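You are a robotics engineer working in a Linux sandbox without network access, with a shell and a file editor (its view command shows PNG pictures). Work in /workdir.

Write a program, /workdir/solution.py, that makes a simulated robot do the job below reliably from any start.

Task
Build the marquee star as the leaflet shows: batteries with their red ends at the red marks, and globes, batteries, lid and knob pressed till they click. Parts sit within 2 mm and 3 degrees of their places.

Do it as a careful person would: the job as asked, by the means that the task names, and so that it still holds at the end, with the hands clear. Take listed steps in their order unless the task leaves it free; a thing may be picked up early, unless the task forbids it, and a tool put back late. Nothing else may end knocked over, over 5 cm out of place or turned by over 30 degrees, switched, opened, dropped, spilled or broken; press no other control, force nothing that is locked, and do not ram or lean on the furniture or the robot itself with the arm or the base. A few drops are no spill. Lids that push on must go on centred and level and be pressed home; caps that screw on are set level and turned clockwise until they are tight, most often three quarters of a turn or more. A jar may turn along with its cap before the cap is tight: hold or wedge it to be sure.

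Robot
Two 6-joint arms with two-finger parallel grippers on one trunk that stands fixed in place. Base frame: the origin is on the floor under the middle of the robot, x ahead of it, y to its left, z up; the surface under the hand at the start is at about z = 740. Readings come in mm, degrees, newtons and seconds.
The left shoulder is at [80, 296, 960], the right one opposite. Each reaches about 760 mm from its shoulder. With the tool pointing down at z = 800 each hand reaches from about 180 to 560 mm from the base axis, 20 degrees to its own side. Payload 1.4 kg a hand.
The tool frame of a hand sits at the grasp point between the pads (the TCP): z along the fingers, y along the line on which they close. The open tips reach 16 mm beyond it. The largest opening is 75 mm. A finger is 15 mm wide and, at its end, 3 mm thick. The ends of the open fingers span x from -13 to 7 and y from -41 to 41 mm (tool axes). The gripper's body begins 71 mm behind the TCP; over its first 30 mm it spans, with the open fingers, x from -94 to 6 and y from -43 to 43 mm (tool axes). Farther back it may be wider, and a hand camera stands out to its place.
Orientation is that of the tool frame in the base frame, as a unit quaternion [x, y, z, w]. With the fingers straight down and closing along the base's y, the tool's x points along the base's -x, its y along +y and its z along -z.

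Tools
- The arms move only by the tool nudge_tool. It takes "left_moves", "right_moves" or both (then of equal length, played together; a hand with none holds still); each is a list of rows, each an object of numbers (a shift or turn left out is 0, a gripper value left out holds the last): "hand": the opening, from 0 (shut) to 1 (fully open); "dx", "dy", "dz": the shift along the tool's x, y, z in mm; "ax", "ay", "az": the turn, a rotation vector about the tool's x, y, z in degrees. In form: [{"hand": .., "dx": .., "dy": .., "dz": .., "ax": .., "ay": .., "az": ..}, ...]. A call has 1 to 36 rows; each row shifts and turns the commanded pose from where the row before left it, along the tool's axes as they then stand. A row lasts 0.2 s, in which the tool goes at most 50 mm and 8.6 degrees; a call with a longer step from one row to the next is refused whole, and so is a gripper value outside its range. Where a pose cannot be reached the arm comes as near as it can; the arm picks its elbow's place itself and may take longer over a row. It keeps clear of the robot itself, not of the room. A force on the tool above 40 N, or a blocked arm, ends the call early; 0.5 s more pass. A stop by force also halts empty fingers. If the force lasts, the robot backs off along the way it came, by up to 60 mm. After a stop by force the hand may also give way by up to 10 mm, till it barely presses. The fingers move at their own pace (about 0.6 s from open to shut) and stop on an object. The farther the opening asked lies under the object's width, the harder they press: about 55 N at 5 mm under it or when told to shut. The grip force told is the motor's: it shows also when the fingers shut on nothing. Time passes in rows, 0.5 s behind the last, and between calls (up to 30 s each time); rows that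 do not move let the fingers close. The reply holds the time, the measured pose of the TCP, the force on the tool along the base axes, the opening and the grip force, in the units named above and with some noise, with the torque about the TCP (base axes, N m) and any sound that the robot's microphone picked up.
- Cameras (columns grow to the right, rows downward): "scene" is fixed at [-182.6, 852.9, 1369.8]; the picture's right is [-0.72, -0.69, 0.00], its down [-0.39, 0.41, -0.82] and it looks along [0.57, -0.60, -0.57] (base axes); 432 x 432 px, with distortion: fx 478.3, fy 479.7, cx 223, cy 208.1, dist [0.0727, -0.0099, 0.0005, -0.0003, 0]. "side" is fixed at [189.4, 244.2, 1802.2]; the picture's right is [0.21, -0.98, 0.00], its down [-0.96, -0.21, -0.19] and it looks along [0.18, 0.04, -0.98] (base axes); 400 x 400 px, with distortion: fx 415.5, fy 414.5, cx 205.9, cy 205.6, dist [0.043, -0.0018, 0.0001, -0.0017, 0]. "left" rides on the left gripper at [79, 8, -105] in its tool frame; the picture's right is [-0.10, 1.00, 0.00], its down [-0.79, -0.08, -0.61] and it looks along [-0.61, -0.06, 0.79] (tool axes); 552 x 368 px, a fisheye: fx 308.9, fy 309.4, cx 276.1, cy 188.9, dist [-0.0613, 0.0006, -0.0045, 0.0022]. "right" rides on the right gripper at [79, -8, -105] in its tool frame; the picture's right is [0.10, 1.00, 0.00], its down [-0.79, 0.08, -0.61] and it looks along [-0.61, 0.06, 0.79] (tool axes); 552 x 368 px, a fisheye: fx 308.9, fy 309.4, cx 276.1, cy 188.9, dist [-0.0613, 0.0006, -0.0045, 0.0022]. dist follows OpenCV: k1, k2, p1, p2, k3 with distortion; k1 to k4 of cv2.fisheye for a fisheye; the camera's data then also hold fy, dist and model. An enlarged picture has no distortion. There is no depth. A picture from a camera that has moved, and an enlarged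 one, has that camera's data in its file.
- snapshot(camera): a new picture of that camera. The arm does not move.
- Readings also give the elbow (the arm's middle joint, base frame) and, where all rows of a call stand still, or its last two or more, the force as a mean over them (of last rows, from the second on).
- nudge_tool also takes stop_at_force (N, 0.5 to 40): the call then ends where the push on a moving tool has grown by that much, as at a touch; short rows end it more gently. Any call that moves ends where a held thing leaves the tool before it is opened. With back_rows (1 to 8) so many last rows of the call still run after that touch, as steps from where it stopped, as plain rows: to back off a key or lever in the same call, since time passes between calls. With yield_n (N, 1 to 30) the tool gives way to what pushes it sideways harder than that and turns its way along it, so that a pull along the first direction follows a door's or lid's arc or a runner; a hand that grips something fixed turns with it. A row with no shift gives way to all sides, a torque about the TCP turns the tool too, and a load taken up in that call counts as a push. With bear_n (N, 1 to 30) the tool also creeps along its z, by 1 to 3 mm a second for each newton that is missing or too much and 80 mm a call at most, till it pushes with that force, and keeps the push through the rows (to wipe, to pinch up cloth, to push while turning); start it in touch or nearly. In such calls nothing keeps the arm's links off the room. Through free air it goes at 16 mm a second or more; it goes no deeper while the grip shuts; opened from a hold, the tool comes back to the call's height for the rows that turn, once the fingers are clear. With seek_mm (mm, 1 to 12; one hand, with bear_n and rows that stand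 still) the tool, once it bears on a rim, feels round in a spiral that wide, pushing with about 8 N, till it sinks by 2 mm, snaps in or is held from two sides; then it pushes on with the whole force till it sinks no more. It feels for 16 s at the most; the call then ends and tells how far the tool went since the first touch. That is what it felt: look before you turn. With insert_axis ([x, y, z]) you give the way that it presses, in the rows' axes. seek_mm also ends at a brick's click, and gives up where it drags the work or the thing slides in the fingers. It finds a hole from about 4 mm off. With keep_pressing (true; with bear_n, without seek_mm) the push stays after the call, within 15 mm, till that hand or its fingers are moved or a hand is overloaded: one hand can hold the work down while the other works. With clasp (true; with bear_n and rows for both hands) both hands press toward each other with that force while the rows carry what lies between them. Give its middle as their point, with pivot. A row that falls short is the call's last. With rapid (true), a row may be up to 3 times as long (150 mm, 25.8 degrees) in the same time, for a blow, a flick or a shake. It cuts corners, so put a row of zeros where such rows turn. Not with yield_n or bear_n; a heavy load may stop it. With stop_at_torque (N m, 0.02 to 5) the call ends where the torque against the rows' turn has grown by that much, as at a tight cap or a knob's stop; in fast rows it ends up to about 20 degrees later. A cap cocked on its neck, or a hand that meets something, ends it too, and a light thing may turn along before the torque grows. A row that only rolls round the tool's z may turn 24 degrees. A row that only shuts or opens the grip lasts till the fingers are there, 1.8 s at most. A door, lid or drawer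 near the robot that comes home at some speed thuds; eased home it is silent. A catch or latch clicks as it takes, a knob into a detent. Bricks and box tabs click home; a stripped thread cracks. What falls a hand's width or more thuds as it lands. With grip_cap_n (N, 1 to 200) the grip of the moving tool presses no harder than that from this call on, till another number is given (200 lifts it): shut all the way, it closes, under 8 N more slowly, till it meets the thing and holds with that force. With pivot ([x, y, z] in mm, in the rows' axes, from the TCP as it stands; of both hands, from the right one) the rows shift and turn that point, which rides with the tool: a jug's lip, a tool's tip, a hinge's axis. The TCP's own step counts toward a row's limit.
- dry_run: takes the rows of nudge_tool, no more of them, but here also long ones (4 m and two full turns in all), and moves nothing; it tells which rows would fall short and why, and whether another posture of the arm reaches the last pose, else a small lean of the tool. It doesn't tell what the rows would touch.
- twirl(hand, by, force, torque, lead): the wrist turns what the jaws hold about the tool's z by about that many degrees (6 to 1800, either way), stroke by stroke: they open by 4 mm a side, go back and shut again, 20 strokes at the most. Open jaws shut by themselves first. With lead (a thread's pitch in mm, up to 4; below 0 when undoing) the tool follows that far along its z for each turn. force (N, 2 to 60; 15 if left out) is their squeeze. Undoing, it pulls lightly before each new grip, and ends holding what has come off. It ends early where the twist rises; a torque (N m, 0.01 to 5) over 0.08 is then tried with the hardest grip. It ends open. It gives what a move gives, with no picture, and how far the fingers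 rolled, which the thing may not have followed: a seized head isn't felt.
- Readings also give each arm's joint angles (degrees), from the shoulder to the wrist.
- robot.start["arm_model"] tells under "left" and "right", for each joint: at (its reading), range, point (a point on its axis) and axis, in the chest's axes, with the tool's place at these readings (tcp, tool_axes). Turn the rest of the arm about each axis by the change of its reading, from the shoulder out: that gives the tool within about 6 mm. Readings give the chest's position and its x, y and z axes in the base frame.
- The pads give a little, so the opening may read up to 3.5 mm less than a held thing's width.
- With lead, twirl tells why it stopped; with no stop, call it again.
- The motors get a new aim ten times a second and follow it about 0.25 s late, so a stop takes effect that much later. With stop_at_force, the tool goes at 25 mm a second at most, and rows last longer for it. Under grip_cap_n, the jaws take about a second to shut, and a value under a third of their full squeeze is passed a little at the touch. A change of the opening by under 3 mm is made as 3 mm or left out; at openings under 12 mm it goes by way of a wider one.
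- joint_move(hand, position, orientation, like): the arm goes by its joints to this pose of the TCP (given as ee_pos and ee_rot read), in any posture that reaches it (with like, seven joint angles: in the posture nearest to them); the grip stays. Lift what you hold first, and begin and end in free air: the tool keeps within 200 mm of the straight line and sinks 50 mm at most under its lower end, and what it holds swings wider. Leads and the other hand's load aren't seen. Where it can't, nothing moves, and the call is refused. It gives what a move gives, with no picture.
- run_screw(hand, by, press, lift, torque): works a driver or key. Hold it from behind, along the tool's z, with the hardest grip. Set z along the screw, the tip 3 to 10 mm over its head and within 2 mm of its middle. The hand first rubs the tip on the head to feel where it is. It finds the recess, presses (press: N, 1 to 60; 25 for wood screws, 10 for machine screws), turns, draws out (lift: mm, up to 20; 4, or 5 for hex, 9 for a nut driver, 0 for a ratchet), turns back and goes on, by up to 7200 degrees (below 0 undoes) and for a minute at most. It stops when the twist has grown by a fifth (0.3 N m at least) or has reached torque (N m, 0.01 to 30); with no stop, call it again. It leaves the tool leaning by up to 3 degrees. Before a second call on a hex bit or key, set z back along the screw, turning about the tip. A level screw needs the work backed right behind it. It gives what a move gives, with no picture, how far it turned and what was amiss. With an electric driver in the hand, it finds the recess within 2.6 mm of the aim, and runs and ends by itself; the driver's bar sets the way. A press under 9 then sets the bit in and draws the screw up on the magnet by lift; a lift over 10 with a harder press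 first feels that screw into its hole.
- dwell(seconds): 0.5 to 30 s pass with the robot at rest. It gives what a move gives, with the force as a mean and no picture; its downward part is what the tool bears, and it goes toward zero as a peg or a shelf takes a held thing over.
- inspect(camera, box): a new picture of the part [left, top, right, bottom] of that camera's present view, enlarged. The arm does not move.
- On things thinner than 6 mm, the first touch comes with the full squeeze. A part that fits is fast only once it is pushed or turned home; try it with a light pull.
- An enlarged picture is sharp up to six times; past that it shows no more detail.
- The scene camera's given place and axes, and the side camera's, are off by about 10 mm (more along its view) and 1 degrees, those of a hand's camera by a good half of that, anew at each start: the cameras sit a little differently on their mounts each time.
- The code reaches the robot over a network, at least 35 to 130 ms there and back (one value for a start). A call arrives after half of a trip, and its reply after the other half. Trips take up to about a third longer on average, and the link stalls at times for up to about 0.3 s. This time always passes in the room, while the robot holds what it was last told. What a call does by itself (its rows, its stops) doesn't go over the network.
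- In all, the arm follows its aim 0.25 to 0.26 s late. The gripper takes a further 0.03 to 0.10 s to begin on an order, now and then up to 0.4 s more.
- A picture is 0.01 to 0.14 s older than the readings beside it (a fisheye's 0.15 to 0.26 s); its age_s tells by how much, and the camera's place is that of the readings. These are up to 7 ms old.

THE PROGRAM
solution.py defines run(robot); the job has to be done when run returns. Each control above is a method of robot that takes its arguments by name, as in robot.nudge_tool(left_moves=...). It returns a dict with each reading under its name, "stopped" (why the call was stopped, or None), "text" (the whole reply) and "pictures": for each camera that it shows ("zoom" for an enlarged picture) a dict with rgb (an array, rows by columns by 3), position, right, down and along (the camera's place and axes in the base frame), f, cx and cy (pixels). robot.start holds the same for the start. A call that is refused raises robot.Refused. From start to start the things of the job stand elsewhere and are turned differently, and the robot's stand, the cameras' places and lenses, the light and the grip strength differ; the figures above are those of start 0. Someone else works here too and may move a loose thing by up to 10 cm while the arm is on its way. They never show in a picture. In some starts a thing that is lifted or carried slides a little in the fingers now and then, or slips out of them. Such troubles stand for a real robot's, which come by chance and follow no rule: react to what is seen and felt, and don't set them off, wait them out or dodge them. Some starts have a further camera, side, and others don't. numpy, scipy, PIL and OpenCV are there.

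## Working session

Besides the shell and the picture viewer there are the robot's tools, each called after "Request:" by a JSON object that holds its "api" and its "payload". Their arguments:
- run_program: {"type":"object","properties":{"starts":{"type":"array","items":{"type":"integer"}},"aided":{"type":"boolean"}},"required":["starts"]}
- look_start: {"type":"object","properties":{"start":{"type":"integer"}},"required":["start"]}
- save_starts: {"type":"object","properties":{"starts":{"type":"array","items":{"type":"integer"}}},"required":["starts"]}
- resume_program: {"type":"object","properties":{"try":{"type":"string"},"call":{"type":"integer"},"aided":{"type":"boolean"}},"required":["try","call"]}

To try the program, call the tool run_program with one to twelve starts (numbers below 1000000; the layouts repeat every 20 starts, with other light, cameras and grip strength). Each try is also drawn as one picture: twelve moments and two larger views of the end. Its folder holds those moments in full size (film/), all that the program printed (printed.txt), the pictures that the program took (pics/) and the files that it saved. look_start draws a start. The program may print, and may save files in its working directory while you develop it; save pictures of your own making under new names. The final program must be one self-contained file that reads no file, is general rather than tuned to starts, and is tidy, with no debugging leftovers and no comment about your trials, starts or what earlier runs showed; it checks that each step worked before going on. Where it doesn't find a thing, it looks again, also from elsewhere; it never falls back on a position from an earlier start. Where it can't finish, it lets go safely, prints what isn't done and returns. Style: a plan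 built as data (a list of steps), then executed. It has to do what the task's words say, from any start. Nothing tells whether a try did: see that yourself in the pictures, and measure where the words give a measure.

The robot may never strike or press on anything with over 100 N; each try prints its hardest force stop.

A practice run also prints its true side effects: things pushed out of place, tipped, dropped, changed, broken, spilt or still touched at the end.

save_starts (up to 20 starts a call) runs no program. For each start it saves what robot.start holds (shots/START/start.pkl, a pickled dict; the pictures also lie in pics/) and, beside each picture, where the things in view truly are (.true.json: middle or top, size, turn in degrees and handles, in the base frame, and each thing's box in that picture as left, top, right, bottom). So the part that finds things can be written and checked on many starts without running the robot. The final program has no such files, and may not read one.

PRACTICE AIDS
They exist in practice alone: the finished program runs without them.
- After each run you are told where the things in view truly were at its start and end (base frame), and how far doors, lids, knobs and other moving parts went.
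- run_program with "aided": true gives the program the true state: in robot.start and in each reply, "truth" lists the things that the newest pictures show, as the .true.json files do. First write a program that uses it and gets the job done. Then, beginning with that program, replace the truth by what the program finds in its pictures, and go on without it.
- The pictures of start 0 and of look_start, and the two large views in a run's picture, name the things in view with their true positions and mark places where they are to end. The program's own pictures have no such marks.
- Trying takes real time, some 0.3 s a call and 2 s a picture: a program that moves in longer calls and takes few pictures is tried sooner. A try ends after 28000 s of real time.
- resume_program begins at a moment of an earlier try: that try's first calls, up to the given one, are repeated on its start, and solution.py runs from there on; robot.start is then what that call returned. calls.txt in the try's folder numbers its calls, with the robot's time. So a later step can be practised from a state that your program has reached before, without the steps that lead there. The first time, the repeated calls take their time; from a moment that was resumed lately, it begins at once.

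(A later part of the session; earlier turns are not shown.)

```bash
cd /workdir && cat dev/m7*.py; cat dev/harness.py dev/x1.py
```

```text
# ----------------------------------------------------------------------------
# An arm. Its joints are soft and stick, so rows are worked out joint by joint
# ----------------------------------------------------------------------------

EMPTY = 1.0                                                    # an opening that holds nothing
TOUCH = 4.0                                                    # a force (N) that friction doesn't account for
DEAD_BAND = np.array([0.25, 0.65, 0.4, 0.35, 0.38, 0.35])      # degrees that a moving joint trails its aim
STIFFNESS = np.array([1200, 1100, 1200, 400, 200, 200])        # N mm a degree
ARCHES = [size * np.array(way) for size in (0, 2, 4, 7, 10, 14, 20, 28) for way in ([0, -1, 0, 1, 0, 0], [0, 0, -1.5, 1.5, 0, 0])]
PARKED = np.array([-55, 5, 105, 70, 90, 0])


class Trouble(Exception):
    """Something did not go as planned; the step begins again with a look."""


def camera_of(picture):
    axes = np.array([picture[axis] for axis in ('right', 'down', 'along')]).T
    return pose(picture['position'], Rotation.from_matrix(axes).as_matrix())


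class Arm:
    """bias is what the true joint angles have over their readings, shift how far the whole arm then lies off,
    trim what its height errs beyond that where it is now, and mount the camera's pose in the tool's frame."""

    def __init__(self, robot, name):
        self.robot, self.name, self.bias, self.shift, self.load = robot, name, np.zeros(6), np.zeros(3), None
        self.sightings, self.fingertips, self.failures, self.trim, self.clicks = [], [], [], 0.0, 0
        self.read(robot.start)
        self.aim = self.readings.copy()
        self.lens = View(robot.start['pictures'][name])
        self.mount = self.told_mount = inv(self.tool) @ camera_of(robot.start['pictures'][name])

    @property
    def joints(self):
        return self.readings + self.bias

    @property
    def tool(self):
        return self.tool_at(self.joints)

    @property
    def camera(self):
        return self.tool @ self.mount

    def tool_at(self, joints):
        return shifted(tool_at(self.name, joints), self.shift + self.trim * UP)

    def joints_for(self, tool):
        return joints_for(self.name, shifted(tool, -self.shift - self.trim * UP))

    def room(self, joints):
        return np.minimum(joints - JOINT_LIMITS[0], JOINT_LIMITS[1] - joints) - np.abs(self.bias)

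    def read(self, reply):
        angles = np.delete(reply[f'{self.name}_joint angles'], 2)
        J, miss = jacobian(self.name, angles), reply[f'{self.name}_ee_pos'] - tool_at(self.name, angles)[:3, 3]
        self.readings = angles + J.T @ np.linalg.solve(J @ J.T + 11 * np.eye(3), miss) + sag(angles)
        self.width = reply[f'{self.name}_width']
        self.force = np.array(reply.get(f'{self.name}_mean force', reply[f'{self.name}_wrist_force']))
        if self.load:
            part, grasp = self.load
            part.place = self.tool @ inv(grasp)

    def call(self, control, **arguments):
        try:
            reply = getattr(self.robot, control)(**arguments)
        except self.robot.Refused as refusal:
            raise Trouble(f'a call was refused: {refusal}') from refusal
        self.clicks += 'snap' in reply['text'].partition('heard:')[2] or 'click' in reply['text'].partition('heard:')[2]
        return reply

    def follow(self, path, width=None):
        """Play one row for each set of joint angles."""
        if self.room(np.array(path)).min() < min(self.room(self.joints).min(), 0) - 6:
            raise Trouble('the arm cannot reach there')
        aims = np.vstack([self.aim, np.array(path) - self.bias])
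        rows = [dict(zip(('dx', 'dy', 'dz', 'ax', 'ay', 'az'), untwist(inv(a) @ b).tolist()))
                for a, b in itertools.pairwise(tool_at(self.name, aims - sag(aims)))]
        if width is not None:
            rows[0]['hand'] = float(np.clip(width / OPEN, 0, 1))
        for first in range(0, len(rows), 36):
            reply = self.call('nudge_tool', **{f'{self.name}_moves': rows[first:first + 36]})
            self.read(reply)
            short = re.search(r'out of reach.*?row (\d+)', reply['text'])
            if reply['stopped'] or short:
                pushing = not reply['stopped'] and norm(self.force) > TOUCH
                self.aim = aims[first + int(short[1]) - 1] if pushing else self.readings.copy()
                raise Trouble(reply['stopped'] or 'the arm fell short')
        self.aim = aims[-1]

    def hold(self, rows=2, width=None):
        self.follow([self.aim + self.bias] * rows, width)

    def steps(self, corners, pace):
        """Rows from the present aim through some joint angles, none longer than pace (mm)."""
        path = []
        for a, b in itertools.pairwise([self.aim + self.bias, *corners]):
            tools = self.tool_at(np.linspace(a, b, 9))
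            longest = max(max(norm(B[:3, 3] - A[:3, 3]), 5.5 * turn_between(A, B)) for A, B in itertools.pairwise(tools))
            path += list(np.linspace(a, b, int(np.ceil(8 * longest / pace - 0.01)) + 1)[1:])
        return path

    def way(self, goal, ground):
        """Rows to some joint angles by the lowest arch that clears everything."""
        points = hand_points(self.width)
        if self.load:
            part, grasp = self.load
            points = np.r_[points, apply(inv(grasp), part.kind.points)]
        arches = []
        for arch in ARCHES[1:]:
            corners = [self.joints, self.joints + arch, goal + arch, goal]
            path = np.concatenate([np.linspace(a, b, n) for (a, b), n in zip(itertools.pairwise(corners), (4, 60, 4))])
            tools, room = self.tool_at(path), self.room(path).min(1)
            gaps = np.minimum(ground.gaps(tools, points, (14,))[0], ground.wrist_gap(self, path))
            slack = [gaps[end] + 0.3 * np.linalg.norm(tools[:, :3, 3] - tools[end, :3, 3], axis=1) for end in (0, -1)]
            own = body_gap(tool_at(self.name, path - self.bias), points)
            faults = [(np.minimum(np.minimum(*slack), 20) - 4 - gaps).max(), min(own[0], own[-1], 14) - 3 - own.min(),
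                      5 * (min(room[0], room[-1], 0) - 1 - room.min())]
            arches.append((np.maximum(faults, 0).sum(), corners))
            if arches[-1][0] == 0:
                break
        return self.steps(min(arches, key=lambda arch: arch[0])[1][1:], 30 if self.load else 44)

    def travel(self, goal, ground, width=None):
        self.trim = 0.0
        self.follow(self.way(goal, ground) + [goal] * 3, width)
        self.aim = self.readings + np.clip(self.aim - self.readings, -DEAD_BAND, DEAD_BAND)

    def descent(self, tool, height):
        """The joint angles along a plumb line down to a pose, and the lead that keeps the joints moving there."""
        heights = np.r_[np.arange(height, 9, -9), np.arange(min(height, 9), 0, -3), 0]
        line = self.joints_for(np.array([raised(tool, h) for h in heights]))
        side = np.where(self.joints_for(raised(tool, 4)) - line[-1] > 1e-6, -1, 1)
        return line, side * DEAD_BAND

    def approach(self, tool, height, ground=None, width=None):
        """Come down on a pose from a height, with a run-up, so that each joint always arrives from the same side."""
        line, lead = self.descent(tool, height)
        run_up = line[-1] - np.sign(lead) * np.maximum(np.sign(lead) * (line[-1] - line[0]), 0.6)
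        path = self.way(run_up - lead, ground) if ground else self.steps([run_up - lead], 20)
        path += [run_up - lead, run_up + lead, (run_up + line[0]) / 2 + lead, *(line + lead), line[-1] + lead]
        self.follow(path + [path[-1]], width)
        if self.miss(tool)[2] > 3 and self.force[2] > TOUCH:
            raise Trouble('something is in the way of the hand')
        lag = self.aim - self.readings - lead
        self.aim = self.aim - (1.0 if ground else 0.6) * lag

    def miss(self, tool, point=(0, 0, 0)):
        """By how much a point that rides with the tool is off from where it would be at that pose."""
        return apply(self.tool, point) - apply(tool, point)

    def settle(self, tool, height, within, point=(0, 0, 0), width=None, again=8, tries=5, limit=4):
        """Approach a pose till the hand has come to rest close enough to it."""
        for attempt in range(tries):
            self.approach(tool, height if attempt == 0 else again, width=width)
            miss = self.miss(tool, point)
            note(f'   settle {attempt} {miss} turn {turn_between(self.tool, tool):.2f}')
            if max(norm(miss[:2]), 0.5 * abs(miss[2])) < within * (1 + 0.25 * attempt):
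                return
        if norm(miss) > limit:
            raise Trouble('the hand does not get to its place')

    def plumb(self, height, width=None):
        """Go straight up or down from where the hand is."""
        start, moved = self.joints, np.array([0, 1, 1, 1, 0, 0], bool)
        heights = np.linspace(0, 1, int(abs(height) / 6) + 3) ** (1.5 if height > 0 else 1) * height
        line = self.joints_for(np.array([raised(self.tool, h) for h in heights]))
        lead = np.sign(line[1] - start) * DEAD_BAND
        path = np.where(moved, line + lead, self.aim + self.bias)
        self.follow([*self.steps([path[0]], 20), *path[1:], path[-1]], width)

    def slide(self, shift):
        goal = self.joints_for(shifted(self.tool, shift))
        goal += DEAD_BAND * np.sign(goal - self.joints)
        self.follow([*self.steps([goal], 4), goal])
        self.bear(0)

    def touch(self):
        """Go on down in short steps till the hand no longer follows."""
        for _ in range(5):
            before = self.tool[2, 3]
            self.plumb(-7)
            note(f'   touch {before - self.tool[2, 3]:.1f} force {self.force}')
            if before - self.tool[2, 3] < 3:
                return

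    def give(self, joints, force, point=(0, 0, 0)):
        """How far the joints' aims must lie ahead for a force (N, base axes) at a point that rides with the tool."""
        angles = np.degrees(force @ jacobian(self.name, joints, point)) / STIFFNESS
        return angles + DEAD_BAND * np.tanh(angles / DEAD_BAND)

    def bear(self, force, point=(0, 0, 0)):
        """Push down with a force (N), or relax if it is nought."""
        goal = self.joints + self.give(self.joints, -force * UP, point)
        self.follow([*self.steps([goal], 6 if force else 18), goal, goal])

    def press(self, point, forces, floor=-np.inf, ceiling=np.inf):
        """Push down harder and harder till a click is heard, as long as the point stays between two heights.

        Tells whether the point bore all the forces without either happening.
        """
        clicks, borne = self.clicks, None
        with contextlib.suppress(Trouble):
            for force in forces:
                self.bear(force, point)
                note(f'bear {force} z {apply(self.tool, point)[2]:.1f} ceiling {ceiling:.1f} force {self.force}')
                if self.clicks > clicks or not floor < apply(self.tool, point)[2] < ceiling:
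                    break
                borne = force
        self.bear(0)
        return borne == forces[-1]

    def grip(self, width):
        self.hold(5, width)

    def picture(self, points=None):
        """A picture from the hand, enlarged on some points if given, and its camera's pose."""
        if points is None:
            return View(self.call('snapshot', camera=self.name)['pictures'][self.name]), self.camera
        pixels = self.lens.project(apply(inv(self.camera), points))
        low, high = (np.clip(end, 0, self.lens.size) for end in (pixels.min(0), pixels.max(0)))
        least = 45 * self.lens.focal[0] / norm(np.mean(points, 0) - self.camera[:3, 3])
        half = np.clip(max((high - low).max() / 2, least), 46, self.lens.size / 2)
        middle = np.clip((low + high) / 2, half, self.lens.size - half)
        box = np.r_[middle - half, middle + half].astype(int).tolist()
        return View(self.call('inspect', camera=self.name, box=box)['pictures']['zoom']), self.camera




# ---- dev harness
import builtins, pickle, time, traceback
np.set_printoptions(precision=2, suppress=True, linewidth=220)
_out=open('out.txt','w'); _n=[0]; _log=[]; _t=[0.0]; _t0=time.time()
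def print(*a): builtins.print(*a,file=_out,flush=True)
_run=run
def note(text, fit=None):
    tag=''
    if fit is not None and fit.length:
        view,camera=fit.shot; _n[0]+=1; tag=f' [f{_n[0]:03d}]'
        im=(255*(view.image/255.)**0.7).astype(np.uint8)[:,:,::-1].copy()
        for u,ok in zip(view.project(apply(inv(camera)@fit.place,fit.outline.points)),fit.good): cv2.circle(im,tuple(np.int32((u+.5)*8-4)),7,(0,255,0) if ok else (0,0,255),-1,cv2.LINE_AA,3)
        cv2.putText(im,text[:60],(3,im.shape[0]-6),cv2.FONT_HERSHEY_SIMPLEX,0.5,(0,255,255),1,cv2.LINE_AA)
        cv2.imwrite(f'f{_n[0]:03d}.jpg',im,[cv2.IMWRITE_JPEG_QUALITY,85])
        _log.append(('fit',dict(n=_n[0],text=text,camera=camera,place=fit.place,call=_calls[0]),None))
    print(f'{_calls[0]:4d} {_t[0]:6.1f} {text}{tag}')
_calls=[0]
class _Spy:
    def __init__(s,r): s._r=r; s.start=r.start; s.Refused=r.Refused
    def __getattr__(s,name):
        def f(**kw):
            r=getattr(s._r,name)(**kw); _calls[0]+=1; _t[0]=r.get('time_s',_t[0])
            _log.append((name,kw,{k:(v if k!='pictures' else {a:{c:d for c,d in b.items() if c!='rgb'}|dict(jpg=cv2.imencode('.jpg',b['rgb'],[cv2.IMWRITE_JPEG_QUALITY,95,cv2.IMWRITE_JPEG_SAMPLING_FACTOR,cv2.IMWRITE_JPEG_SAMPLING_FACTOR_444])[1]) for a,b in v.items()}) for k,v in r.items()}))
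            odd=[l for l in r['text'].split('\n') if not l.startswith(('time_s','left_','right_','chest','left j','right j')) and 'of its own' not in l]
            odd=[l for l in odd if not l.startswith(('truth','stops so far'))]
            if odd and name=='nudge_tool': note('REPLY '+' / '.join(odd))
            return r
        return f
_KINDS={k.name:k for k in [*STOCK,HOLDERS,STAND]}
def dump(bench,name='state'):
    bench.arms[0].robot.dwell(seconds=0.5)
    arms=[{k:v for k,v in vars(a).items() if k not in('robot','load','lens')}|dict(lens=vars(a.lens)|dict(image=None),load=a.load and (bench.things.index(a.load[0]),a.load[1])) for a in bench.arms]
    pickle.dump(dict(things=[(t.kind.name,t.place,t.seat) for t in bench.things],arms=arms,calls=_calls[0]),open(name+'.pkl','wb'))
    note(f'CHECKPOINT {name}')
def restore(robot):
    import base64
    sts=[pickle.loads(base64.b64decode(x)) for x in _STATE]; S=robot.start
    def off(st):
        if 'left_ee_pos' in S: return sum(norm(tool_at(d['name'],d['readings'])[:3,3]-S[d['name']+'_ee_pos']) for d in st['arms'])
        return min(norm((tool_at(d['name'],d['readings'])@d['told_mount'])[:3,3]-p['position']) for d in st['arms'] for p in S['pictures'].values())
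    st=min(sts,key=off); print('restored, off',off(st)); b=Builder.__new__(Builder); b.things=[]; b.lost=[]; b.done=[]; b.drawn=0; b.arms=[]; b.cleared=True; b.unsearched={k:np.ones(len(SEARCH_GRID)) for k in STOCK}; _calls[0]=st['calls']
    for n,p,s in st['things']: t=Thing(_KINDS[n],p); t.seat=s; b.things.append(t)
    for d in st['arms']:
        a=Arm.__new__(Arm); a.trim=0.0; a.failures=[]; a.clicks=0; vars(a).update(d); a.robot=robot; a.lens=View.__new__(View); vars(a.lens).update(d['lens']); a.load=d['load'] and (b.things[d['load'][0]],d['load'][1]); b.arms.append(a)
    return b
def run(robot):
    try: main(_Spy(robot))
    except BaseException: print(traceback.format_exc()); builtins.print(traceback.format_exc().strip().split('\n')[-1])
    print('real',time.time()-_t0,'cpu',time.process_time())
    pickle.dump(_log,open('log.pkl','wb'))
def main(robot):
    if _STATE: b=restore(robot)
    else:
        b=Builder(robot); b.survey(); dump(b,'c0')
        for t in b.things: print(t.kind.name,t.position,'yaw %.0f'%heading(t.place[:3,0]),'axis',t.place[:3,2])
    todo=[s for s in PLAN if not any(norm(t.seat[:3,3]-s.seat[:3,3])<6 and t.kind is s.kind for t in b.seated())]
    try:
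        while todo:
            step=b.carry_out([s for s in todo if s.stage==todo[0].stage]); todo.remove(step); i=11-len(todo)
            note(f'DONE {i} {step.title}'); dump(b,f'c{i+1}')
    finally:
        b.withdraw()
    builtins.print('all steps done')
```

```bash
cd /workdir && cat dev/m8*.py
```

```text
# ----------------------------------------------------------------------------
# Finding the things, and learning how the arms err
# ----------------------------------------------------------------------------

STOCK = {BOARD: 1, LEAFLET: 1, TRAY: 2, LINER: 1, RIM: 1, BATTERY: 3, LID: 1, PINK_GLOBE: 2, WHITE_GLOBE: 3, KNOB: 1,
         SHIRT: 1}
PARTS = [kind for kind in STOCK if len(kind.grasps)]
NEAR_EDGE = 165.0
SEARCH_GRID = np.mgrid[150:700:30, -570:810:30, TABLE:TABLE + 1].reshape(3, -1).T
TIPS = np.array([[0, -OPEN / 2, 14], [0, OPEN / 2, 14]])
BOARD_MARKS = np.array([(*at, 12) for at in (*SOCKETS, *SLOTS, SHAFT, *(polar(100, a) for a in STAR_POINTS))])
ARM_SPREAD = np.array([0.5, 0.7, 0.7, 3.5, 2.0, 2.5, 1.5, 1.5, 1.5, 5, 5, 7, 0.6, 0.6, 0.6])
TILTS, BEARINGS = np.mgrid[0:181:3, 0:360:3].reshape(2, -1)
AXES = Rotation.from_euler('yz', np.c_[TILTS, BEARINGS], degrees=True).apply(UP)
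ODDITY = np.where((TILTS > 12) & (TILTS < 72), 9, 0.25 * np.minimum(np.minimum(2 * TILTS, np.abs(TILTS - 90)), 24))
HOME = np.array([0, 12, 87, 75, 95, 10])        # the posture in which an arm's TCP is where it is read


def around(points, margin):
    return np.concatenate([points + margin * step for step in np.r_[np.eye(3), -np.eye(3)]])


def hand_mask(arm):
    """Where the open hand hides the view of its own camera."""
    return cover(arm.lens, hand_bodies(inv(arm.mount), OPEN))


def lookouts(arm, ground):
    """Joint angles at which the hand is high and free."""
    tools = np.array([pose([*SHOULDERS[arm.name][:2] + polar(reach, bearing), z], rz(bearing + yaw) @ ry(lean) @ DOWN)
                      for reach in (230, 300, 380, 450) for bearing in range(-60, 61, 20) for z in (850, 940)
                      for yaw in (-90, -45, 0, 45, 90) for lean in (15, -10, -35, -60)])
    joints, points = arm.joints_for(tools), hand_points(OPEN)
    lowest = (tools[:, 2, :3] @ points.T).min(1) + tools[:, 2, 3]
    return joints[(arm.room(joints).min(1) > 5) & (ground.gaps(tools, points, (25,))[0] > 25)
                  & (ground.wrist_gap(arm, joints) > 50) & (body_gap(tools, points) > 25) & (lowest > TABLE + 80)]


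def sights(arm, joints, points):
    """How well each point is seen from each set of joint angles, from 0 to 1."""
    cameras = arm.tool_at(joints) @ arm.mount
    lines = points - cameras[:, None, :3, 3]
    local, distance = lines @ cameras[:, :3, :3], np.linalg.norm(lines, axis=2)
    pixels = arm.lens.project(local)
    seen = arm.lens.holds(pixels, 15)
    seen[seen] = ~hand_mask(arm)[tuple(pixels[seen].astype(int).T[::-1])]
    steep, central = -lines[..., 2] / distance, local[..., 2] / distance
    return seen * np.minimum(280 / distance, 1) ** 2 * np.clip(3 * steep - 1.3, 0, 1) * np.clip(3 * central - 1.5, 0, 1)


def calibrate(arms, board):
    """Fit the arms' biases and mounts, and the backboard's place, to what the cameras saw. Gives that place."""
    def errors(x):
        for arm, own in zip(arms, x[3:].reshape(2, -1)):
            read, true = tool_at(arm.name, HOME + np.array([0 * own[:6], own[:6]]))[:, :3, 3]
            yield arm, own[:6], read - true + own[6:9], arm.told_mount @ twist(own[9:])

    def misses(x):
        middle, parts = pose([0, -40, 0]), [x[3:] / np.tile(ARM_SPREAD, 2)]
        back = inv(board @ pose([*x[:2], 0], rz(x[2])) @ middle)
        for arm, bias, shift, mount in errors(x):
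            parts += [untwist(back @ pose(shift) @ tool_at(arm.name, readings + bias) @ mount @ seen @ middle)
                      / [0.8, 0.8, 0.8, 0.3, 0.3, 0.2] for readings, seen in arm.sightings]
            parts += [(apply(mount, seen) - TIPS).ravel() / 0.4 for seen in arm.fingertips]
        return np.concatenate(parts)

    result = least_squares(misses, least_squares(misses, np.zeros(33)).x, loss='soft_l1', f_scale=2.0)
    for arm, bias, shift, mount in errors(result.x):
        arm.bias, arm.shift, arm.mount = bias, shift, mount
    note(f'calibration {result.x[3:18]} {result.x[18:]} rms {np.sqrt(np.mean(result.fun ** 2)):.2f}')
    return board @ pose([*result.x[:2], 0], rz(result.x[2]))


def convincing(kind, fit, expected=False):
    """Whether enough of a thing's outline was seen, well enough and in its colour. Less will do where it is expected."""
    share, length = {SHIRT: (0.38, 2), LEAFLET: (0.7, 1.2), RIM: (0.65, 2), TRAY: (0.85, 2.6),
                     WHITE_GLOBE: (0.76, 3), BATTERY: (0.7, 3.5)}.get(kind, (0.7, 3))
    length -= max(expected, 0.7 * (kind.small and fit.share > 0.9))
    tint = {LID: 0.24, LINER: 1.1}.get(kind, 0.3 if kind.small else 0.6)
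    return fit.share > share - 0.07 * expected and fit.length > length * kind.radius and fit.hue_miss < tint + 0.15 * expected


def lying(centre, tilt, bearing):
    return pose(centre, rz(bearing) @ ry(tilt))


def levelled(place, height):
    return pose([*place[:2, 3], height], rz(heading(place[:3, 0])))


class Bench:
    """The two arms and what they have found."""

    def __init__(self, robot):
        self.arms, self.things, self.cleared = [Arm(robot, name) for name in SIDES], [], False
        self.lost = []      # the things that are no longer where they were last seen
        self.unsearched = {kind: np.ones(len(SEARCH_GRID)) for kind in STOCK}

    def found(self, *kinds):
        return [thing for thing in self.things if thing.kind in kinds]

    def seated(self):
        return [thing for thing in self.things if thing.seat is not None]

    def loose(self, kind):
        return [thing for thing in self.found(kind) if thing.seat is None]

    def strays(self, kind):
        return [thing for thing in self.loose(kind) if self.on_board(thing.position)]

    def missing(self, kinds):
        return [kind for kind in kinds if len(self.found(kind)) < STOCK[kind]]

    @property
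    def board(self):
        return self.found(BOARD)[0]

    def ground(self):
        """Till the leaflet has been looked for, the far half of the table counts as taken."""
        held = [arm.load[0] for arm in self.arms if arm.load]
        things = [thing for thing in self.things if thing not in held]
        return Ground(things if self.cleared else things + [Thing(FAR_HALF, pose([0, 0, TABLE]))])

    def use(self, arm):
        """Only one arm works at a time; the other waits at its own side."""
        for other in self.arms:
            if other is not arm and np.abs(other.joints - PARKED).max() > 8:
                other.travel(PARKED, self.ground(), OPEN)
        return arm

    def fit(self, arm, shot, solids, guess, spread, reach, but=(), axes=np.eye(3)):
        others = [t.body for t in self.things if t not in but] + hand_bodies(arm.tool, arm.width) + [PLINTH_BODY]
        fit = Fit(*shot, solids, guess, spread, others, reach, axes)
        if 0.3 < fit.share < 0.8:
            again = Fit(*shot, solids, fit.place, spread, others, reach / 2, axes)
            fit = again if again.support > fit.support else fit
        return fit

    def fit_globe(self, arm, shot, kind, guess, reach, but):
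        """First the ball, then the way its neck points, from this picture and what was known before."""
        ball = max((self.fit(arm, shot, kind.solids[:1], shifted(guess, step), [reach, reach, 3, 1, 1, 1], reach, but)
                    for step in around(np.zeros((1, 3)), reach)[[0, 1, 2, 3, 4]] * [1, 1, 0]), key=lambda fit: fit.support)
        centre, (view, camera) = ball.place[:3, 3], shot
        nearer = [t.body for t in self.things if t not in but and t.kind.small
                  and norm(t.position - camera[:3, 3]) < norm(centre - camera[:3, 3])] + hand_bodies(arm.tool, arm.width)
        hidden = cover(view, [(solids, inv(camera) @ place) for solids, place in nearer])
        necks = neck_evidence(view, apply(inv(camera), centre), kind.solids[0].paint, AXES @ camera[:3, :3], hidden)
        for known in but:
            earlier = 10 * np.exp(16 * (AXES @ known.place[:3, 2] - 1)) if known.necks is None else known.necks
            necks += np.maximum(earlier - earlier.max(), -14)
        best = np.argmax(necks - ODDITY)
        note(f'neck {necks[best]:.1f} tilt {TILTS[best]} bearing {BEARINGS[best]} upright {necks[0]:.1f} rival {(necks - ODDITY)[AXES @ AXES[best] < 0.85].max():.1f}')
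        guess = lying(centre, TILTS[best] * (TILTS[best] > 15), BEARINGS[best])
        fit = self.fit(arm, shot, kind.solids, guess, [2, 2, 2, 1, 1, 1], 2, but)
        fit.place, fit.necks = pose(fit.place[:3, 3], guess[:3, :3]), necks
        fit.share = max(fit.share, (fit.share + ball.share) / 2)
        return fit

    def on_tray(self, point):
        return any((np.abs(apply(inv(tray.place), point)[:2]) < (127, 137)).all() for tray in self.found(TRAY))

    def on_board(self, point):
        return Ground([self.board]).under(point) > TABLE + 1

    def level(self, kind, place):
        """The height at which a part's origin rests there."""
        point = place[:3, 3]
        floor = TABLE + FELT * self.on_tray(point)
        if self.on_board(point):
            floor = Ground([self.board, *self.seated()]).under(point, 3)
        elif kind is LINER and self.on_tray(point):
            return min((floor + 20, floor + 26), key=lambda height: abs(height - point[2]))
        elif kind is BATTERY and self.on_tray(point):
            cradles = [at for holder in self.found(HOLDERS) for at in apply(holder.place, np.c_[CRADLES, [20] * 3])]
            floor += 7 * (not cradles or any(norm(at - point) < 15 for at in cradles))
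        return floor + (NECK_END if kind in GLOBES and place[2, 2] > 0.9 else kind.rest)

    def rested(self, kind, place, camera):
        """A place moved along the line of sight to the height at which such a thing would lie there."""
        if kind in FIXTURES:
            return levelled(place, TABLE)
        line = place[:3, 3] - camera[:3, 3]
        return shifted(place, line * (self.level(kind, place) - place[2, 3]) / line[2])

    def fit_resting(self, arm, shot, kind, guess, reach, but=()):
        if kind in GLOBES:
            return self.fit_globe(arm, shot, kind, guess, reach, but)
        height, tilt = {LINER: (4, 4), BATTERY: (4, 2), LEAFLET: (1, 1), SHIRT: (5, 1)}.get(kind, (2, 1))
        return self.fit(arm, shot, kind.solids, guess, [reach, reach, height, tilt, tilt, 10], reach, but)

    def candidates(self, arm, shot, kind):
        """Places in a whole picture at which a thing of this kind may lie."""
        if kind is LEAFLET:
            return [self.board.place @ pose([0, y, 0], rz(yaw)) for y in range(130, 260, 25) for yaw in (-8, 0, 8)]
        floors = {'table': TABLE}
        if kind not in (*SUPPORTS, SHIRT):
            floors['felt'] = TABLE + FELT + {LINER: 23, BATTERY: 7}.get(kind, 0)
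        if kind.small and self.seated():
            floors['gold'] = TABLE + 14
        return [place for backdrop, floor in floors.items() for _, place in
                scan(*shot, kind.solids[:1] if kind in GLOBES else kind.solids, kind.period, floor + kind.rest, backdrop,
                     hand_mask(arm), 14 if kind.small else 4) if place[0, 3] > NEAR_EDGE]

    def taken(self, kind, place, camera):
        """Whether something known already accounts for what is seen at a place."""
        if not kind.small:
            rivals = self.found(kind, *SUPPORTS) if kind in (*SUPPORTS, SHIRT) else self.found(kind)
            return any(norm(t.position - place[:3, 3]) < 170 for t in rivals)
        rivals = [t for t in self.things if t.kind.small or t.kind in (LEAFLET, SHIRT)]
        bodies = [(t.kind.solids, shifted(t.place, -camera[:3, 3])) for t in rivals]
        marks = [t.position for t in self.things if t.kind.small or t.kind is LINER]
        marks += [] if self.seated() else list(apply(self.board.place, BOARD_MARKS[:9]))
        middle = apply(place, [0, 0, 0 if kind.rest else 8])
        return (cast(bodies, unit(middle - camera[:3, 3])[None])[0] >= 0
                or min(norm((mark - middle)[:2]) for mark in marks) < 13)

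    def examine(self, arm, wanted):
        """Take a picture, and check on an enlarged one whatever looks like a thing that is still missing."""
        shot = arm.picture()
        for kind in self.missing(wanted):
            reach, solids = np.clip(kind.radius / 5, 5, 22), kind.solids[:1] if kind in GLOBES else kind.solids
            height = 12 if kind is BOARD and not arm.sightings else 3
            fits = [self.fit(arm, shot, solids, place, [reach, reach, height, height / 4, height / 4, 10], reach)
                    for place in self.candidates(arm, shot, kind) if not self.taken(kind, place, shot[1])]
            tried = []
            for rough in sorted(fits, key=lambda fit: -fit.support):
                at = rough.place[:3, 3]
                if (rough.share > (0.35 if kind is SHIRT else 0.5) and rough.length > 1.5 * kind.radius and rough.hue_miss < 0.5
                        and len(tried) < 3 and self.missing([kind])
                        and all(norm(at - other) > 10 for other in tried) and not self.taken(kind, rough.place, shot[1])
                        and not self.confirm(arm, kind, rough.place)):
                    tried.append(at)

    def confirm(self, arm, kind, place):
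        """Off the trays the lid must stand out well, since dark floor beyond the table's edge can look like it."""
        shot = arm.picture(around(apply(place, kind.points[kind.points[:, 2] < 100]), 14))
        if kind not in FIXTURES:
            place = self.rested(kind, place @ pose(R=ry(90 * (kind in GLOBES))), shot[1])
        guesses = place @ spun((0, 0, 0), (0, 90) if kind is TRAY else [0])
        fit = max((self.fit_resting(arm, shot, kind, guess, np.clip(kind.radius / 10, 4, 14)) for guess in guesses),
                  key=lambda fit: fit.support)
        good = convincing(kind, fit) and (kind is not LID or fit.share > 0.86 or self.on_tray(fit.place[:3, 3]))
        note(f'confirm {kind.name} {good} share {fit.share:.2f} length {fit.length:.0f} hue {fit.hue_miss:.2f} at {fit.place[:3, 3]}', fit=fit)
        if good:
            self.things.append(Thing(kind, self.rested(kind, fit.place, shot[1])))
            self.things[-1].necks = fit.necks
        return good

    def search(self, wanted, middles, spread, looks):
        """Look from wherever the most is left to see round some middles, till all that is wanted is found."""
        likely = np.exp(-0.5 * (((SEARCH_GRID[:, :2] - np.reshape(middles, (-1, 1, 2))) / spread) ** 2).sum(2)).max(0)
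        visited = []
        while self.missing(wanted) and len(visited) < looks:
            options, ground = [], self.ground()
            weights = likely * np.max([self.unsearched[kind] for kind in self.missing(wanted)], 0)
            for arm in self.arms:
                joints = lookouts(arm, ground)
                seen = sights(arm, joints, SEARCH_GRID)
                worth = seen @ weights / (1 + np.abs(joints - arm.joints).max(1) / 500)
                for earlier in (at for who, at in visited if who is arm):
                    worth *= 1 - 0.8 * np.exp(-np.abs(joints - earlier).max(1) / 30)
                options.append((worth.max(), arm, joints[worth.argmax()], seen[worth.argmax()]))
            _, arm, joints, seen = max(options, key=lambda option: option[0])
            self.use(arm).travel(joints, ground, OPEN)
            note(f'look from {arm.name} {arm.tool[:3, 3]} for {[k.name for k in self.missing(wanted)]}')
            self.examine(arm, wanted)
            for kind in wanted:
                self.unsearched[kind] *= 1 - 0.85 * seen
            visited.append((arm, joints))

    def learn(self, arm):
        """Look at the backboard and the fingertips from several sides to learn where the hand truly is."""
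        joints = lookouts(arm, self.ground())
        seen = sights(arm, joints, apply(self.board.place, BOARD_MARKS)).mean(1)
        joints, apart = joints[seen > 0.5 * seen.max()], 1e3 * seen[seen > 0.5 * seen.max()] / seen.max()
        for _ in range(11):
            goal = joints[apart.argmax()]
            apart = np.minimum(apart, np.linalg.norm((joints - goal) * [1, 1, 1, 1, 1, 0.5], axis=1))
            self.use(arm).approach(arm.tool_at(goal), 9, self.ground(), OPEN)
            doubt = (30, 16, 10)[min(len(arm.sightings), 2)]
            shot = arm.picture(around(apply(self.board.place, BOARD_MARKS), doubt + 10))
            fit = max((self.fit(arm, shot, BOARD.solids, shifted(self.board.place, step), [30, 30, 30, 4, 4, 4], doubt,
                                [self.board]) for step in around(np.zeros((1, 3)), doubt / 3)), key=lambda f: f.support)
            note(f'board from {arm.name}: share {fit.share:.2f} length {fit.length:.0f} off {untwist(inv(self.board.place) @ fit.place)}', fit=fit)
            if fit.share < 0.7 or fit.length < 450:
                continue
            arm.sightings.append((arm.readings, inv(arm.camera) @ fit.place))
            if len(arm.sightings) > 1 and len(arm.fingertips) < 2:
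                arm.fingertips += self.fingertips(arm)
            self.board.place = calibrate(self.arms, self.board.place)
            if len(arm.sightings) >= 6 and arm.fingertips:
                return
        raise Trouble(f'the {arm.name} camera gets no clear view of the backboard and the fingertips')

    def fingertips(self, arm):
        """Where the open fingertips are in the camera's frame; nothing if they don't stand out."""
        solids = [Solid(s.points + [0, side * arm.width / 2, 0], s.paint, s.traced)
                  for side in (-1, 1) for s in FINGERS[side]]
        shot, others = arm.picture(around(apply(arm.tool, TIPS), 16)), [t.body for t in self.things]
        fit = max((Fit(*shot, solids, arm.tool @ pose(step), [8, 8, 8, 1, 1, 2], others, 10, arm.tool[:3, :3])
                   for step in around(np.zeros((1, 3)), 4)), key=lambda f: f.support)
        note(f'fingertips share {fit.share:.2f} length {fit.length:.0f} {untwist(inv(arm.tool) @ fit.place)}', fit=fit)
        return [apply(inv(arm.camera) @ fit.place, TIPS)] if fit.share > 0.8 else []

    def survey(self):
        for arm in self.arms:
            if self.missing([BOARD]):
                self.examine(arm, [BOARD])
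        self.search([BOARD], (400, 150), (200, 250), 8)
        if self.missing([BOARD]):
            raise Trouble('the backboard is not in sight')
        for arm in self.arms:
            self.learn(arm)
        self.search([LEAFLET], apply(self.board.place, [0, 190, 0])[:2], (40, 170), 5)
        self.cleared = True
        self.search([TRAY], self.board.position[:2], (120, 420), 10)
        trays = np.array([tray.position[:2] for tray in self.found(TRAY)])
        self.search(PARTS, trays if len(trays) else self.board.position[:2], (110, 130), 10)
        self.furnish()

    def furnish(self):
        """The holders lie in the tray that has the batteries; a shirt matters only near a part off the trays."""
        batteries = np.array([thing.position[:2] for thing in self.found(BATTERY)]).reshape(-1, 1, 2)
        for place in (tray.place @ twin for tray in self.found(TRAY) for twin in TRAY.twins):
            cradles = apply(place, [(*at, 0) for at in CRADLES])[:, :2]
            if (np.linalg.norm(batteries - cradles, axis=2) < 10).sum() >= 2:
                self.things.append(Thing(HOLDERS, place))
        for tray in self.found(TRAY):
            if any(norm(tray.position - rim.position) < 60 for rim in self.found(RIM)):
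                self.things.append(Thing(STAND, tray.place))
        strays = [part.position[:2] for part in self.things if part.kind.small and not self.on_tray(part.position)]
        if strays:
            self.search([SHIRT], max(strays, key=lambda at: norm(at - self.board.position[:2])), (120, 120), 1)
```

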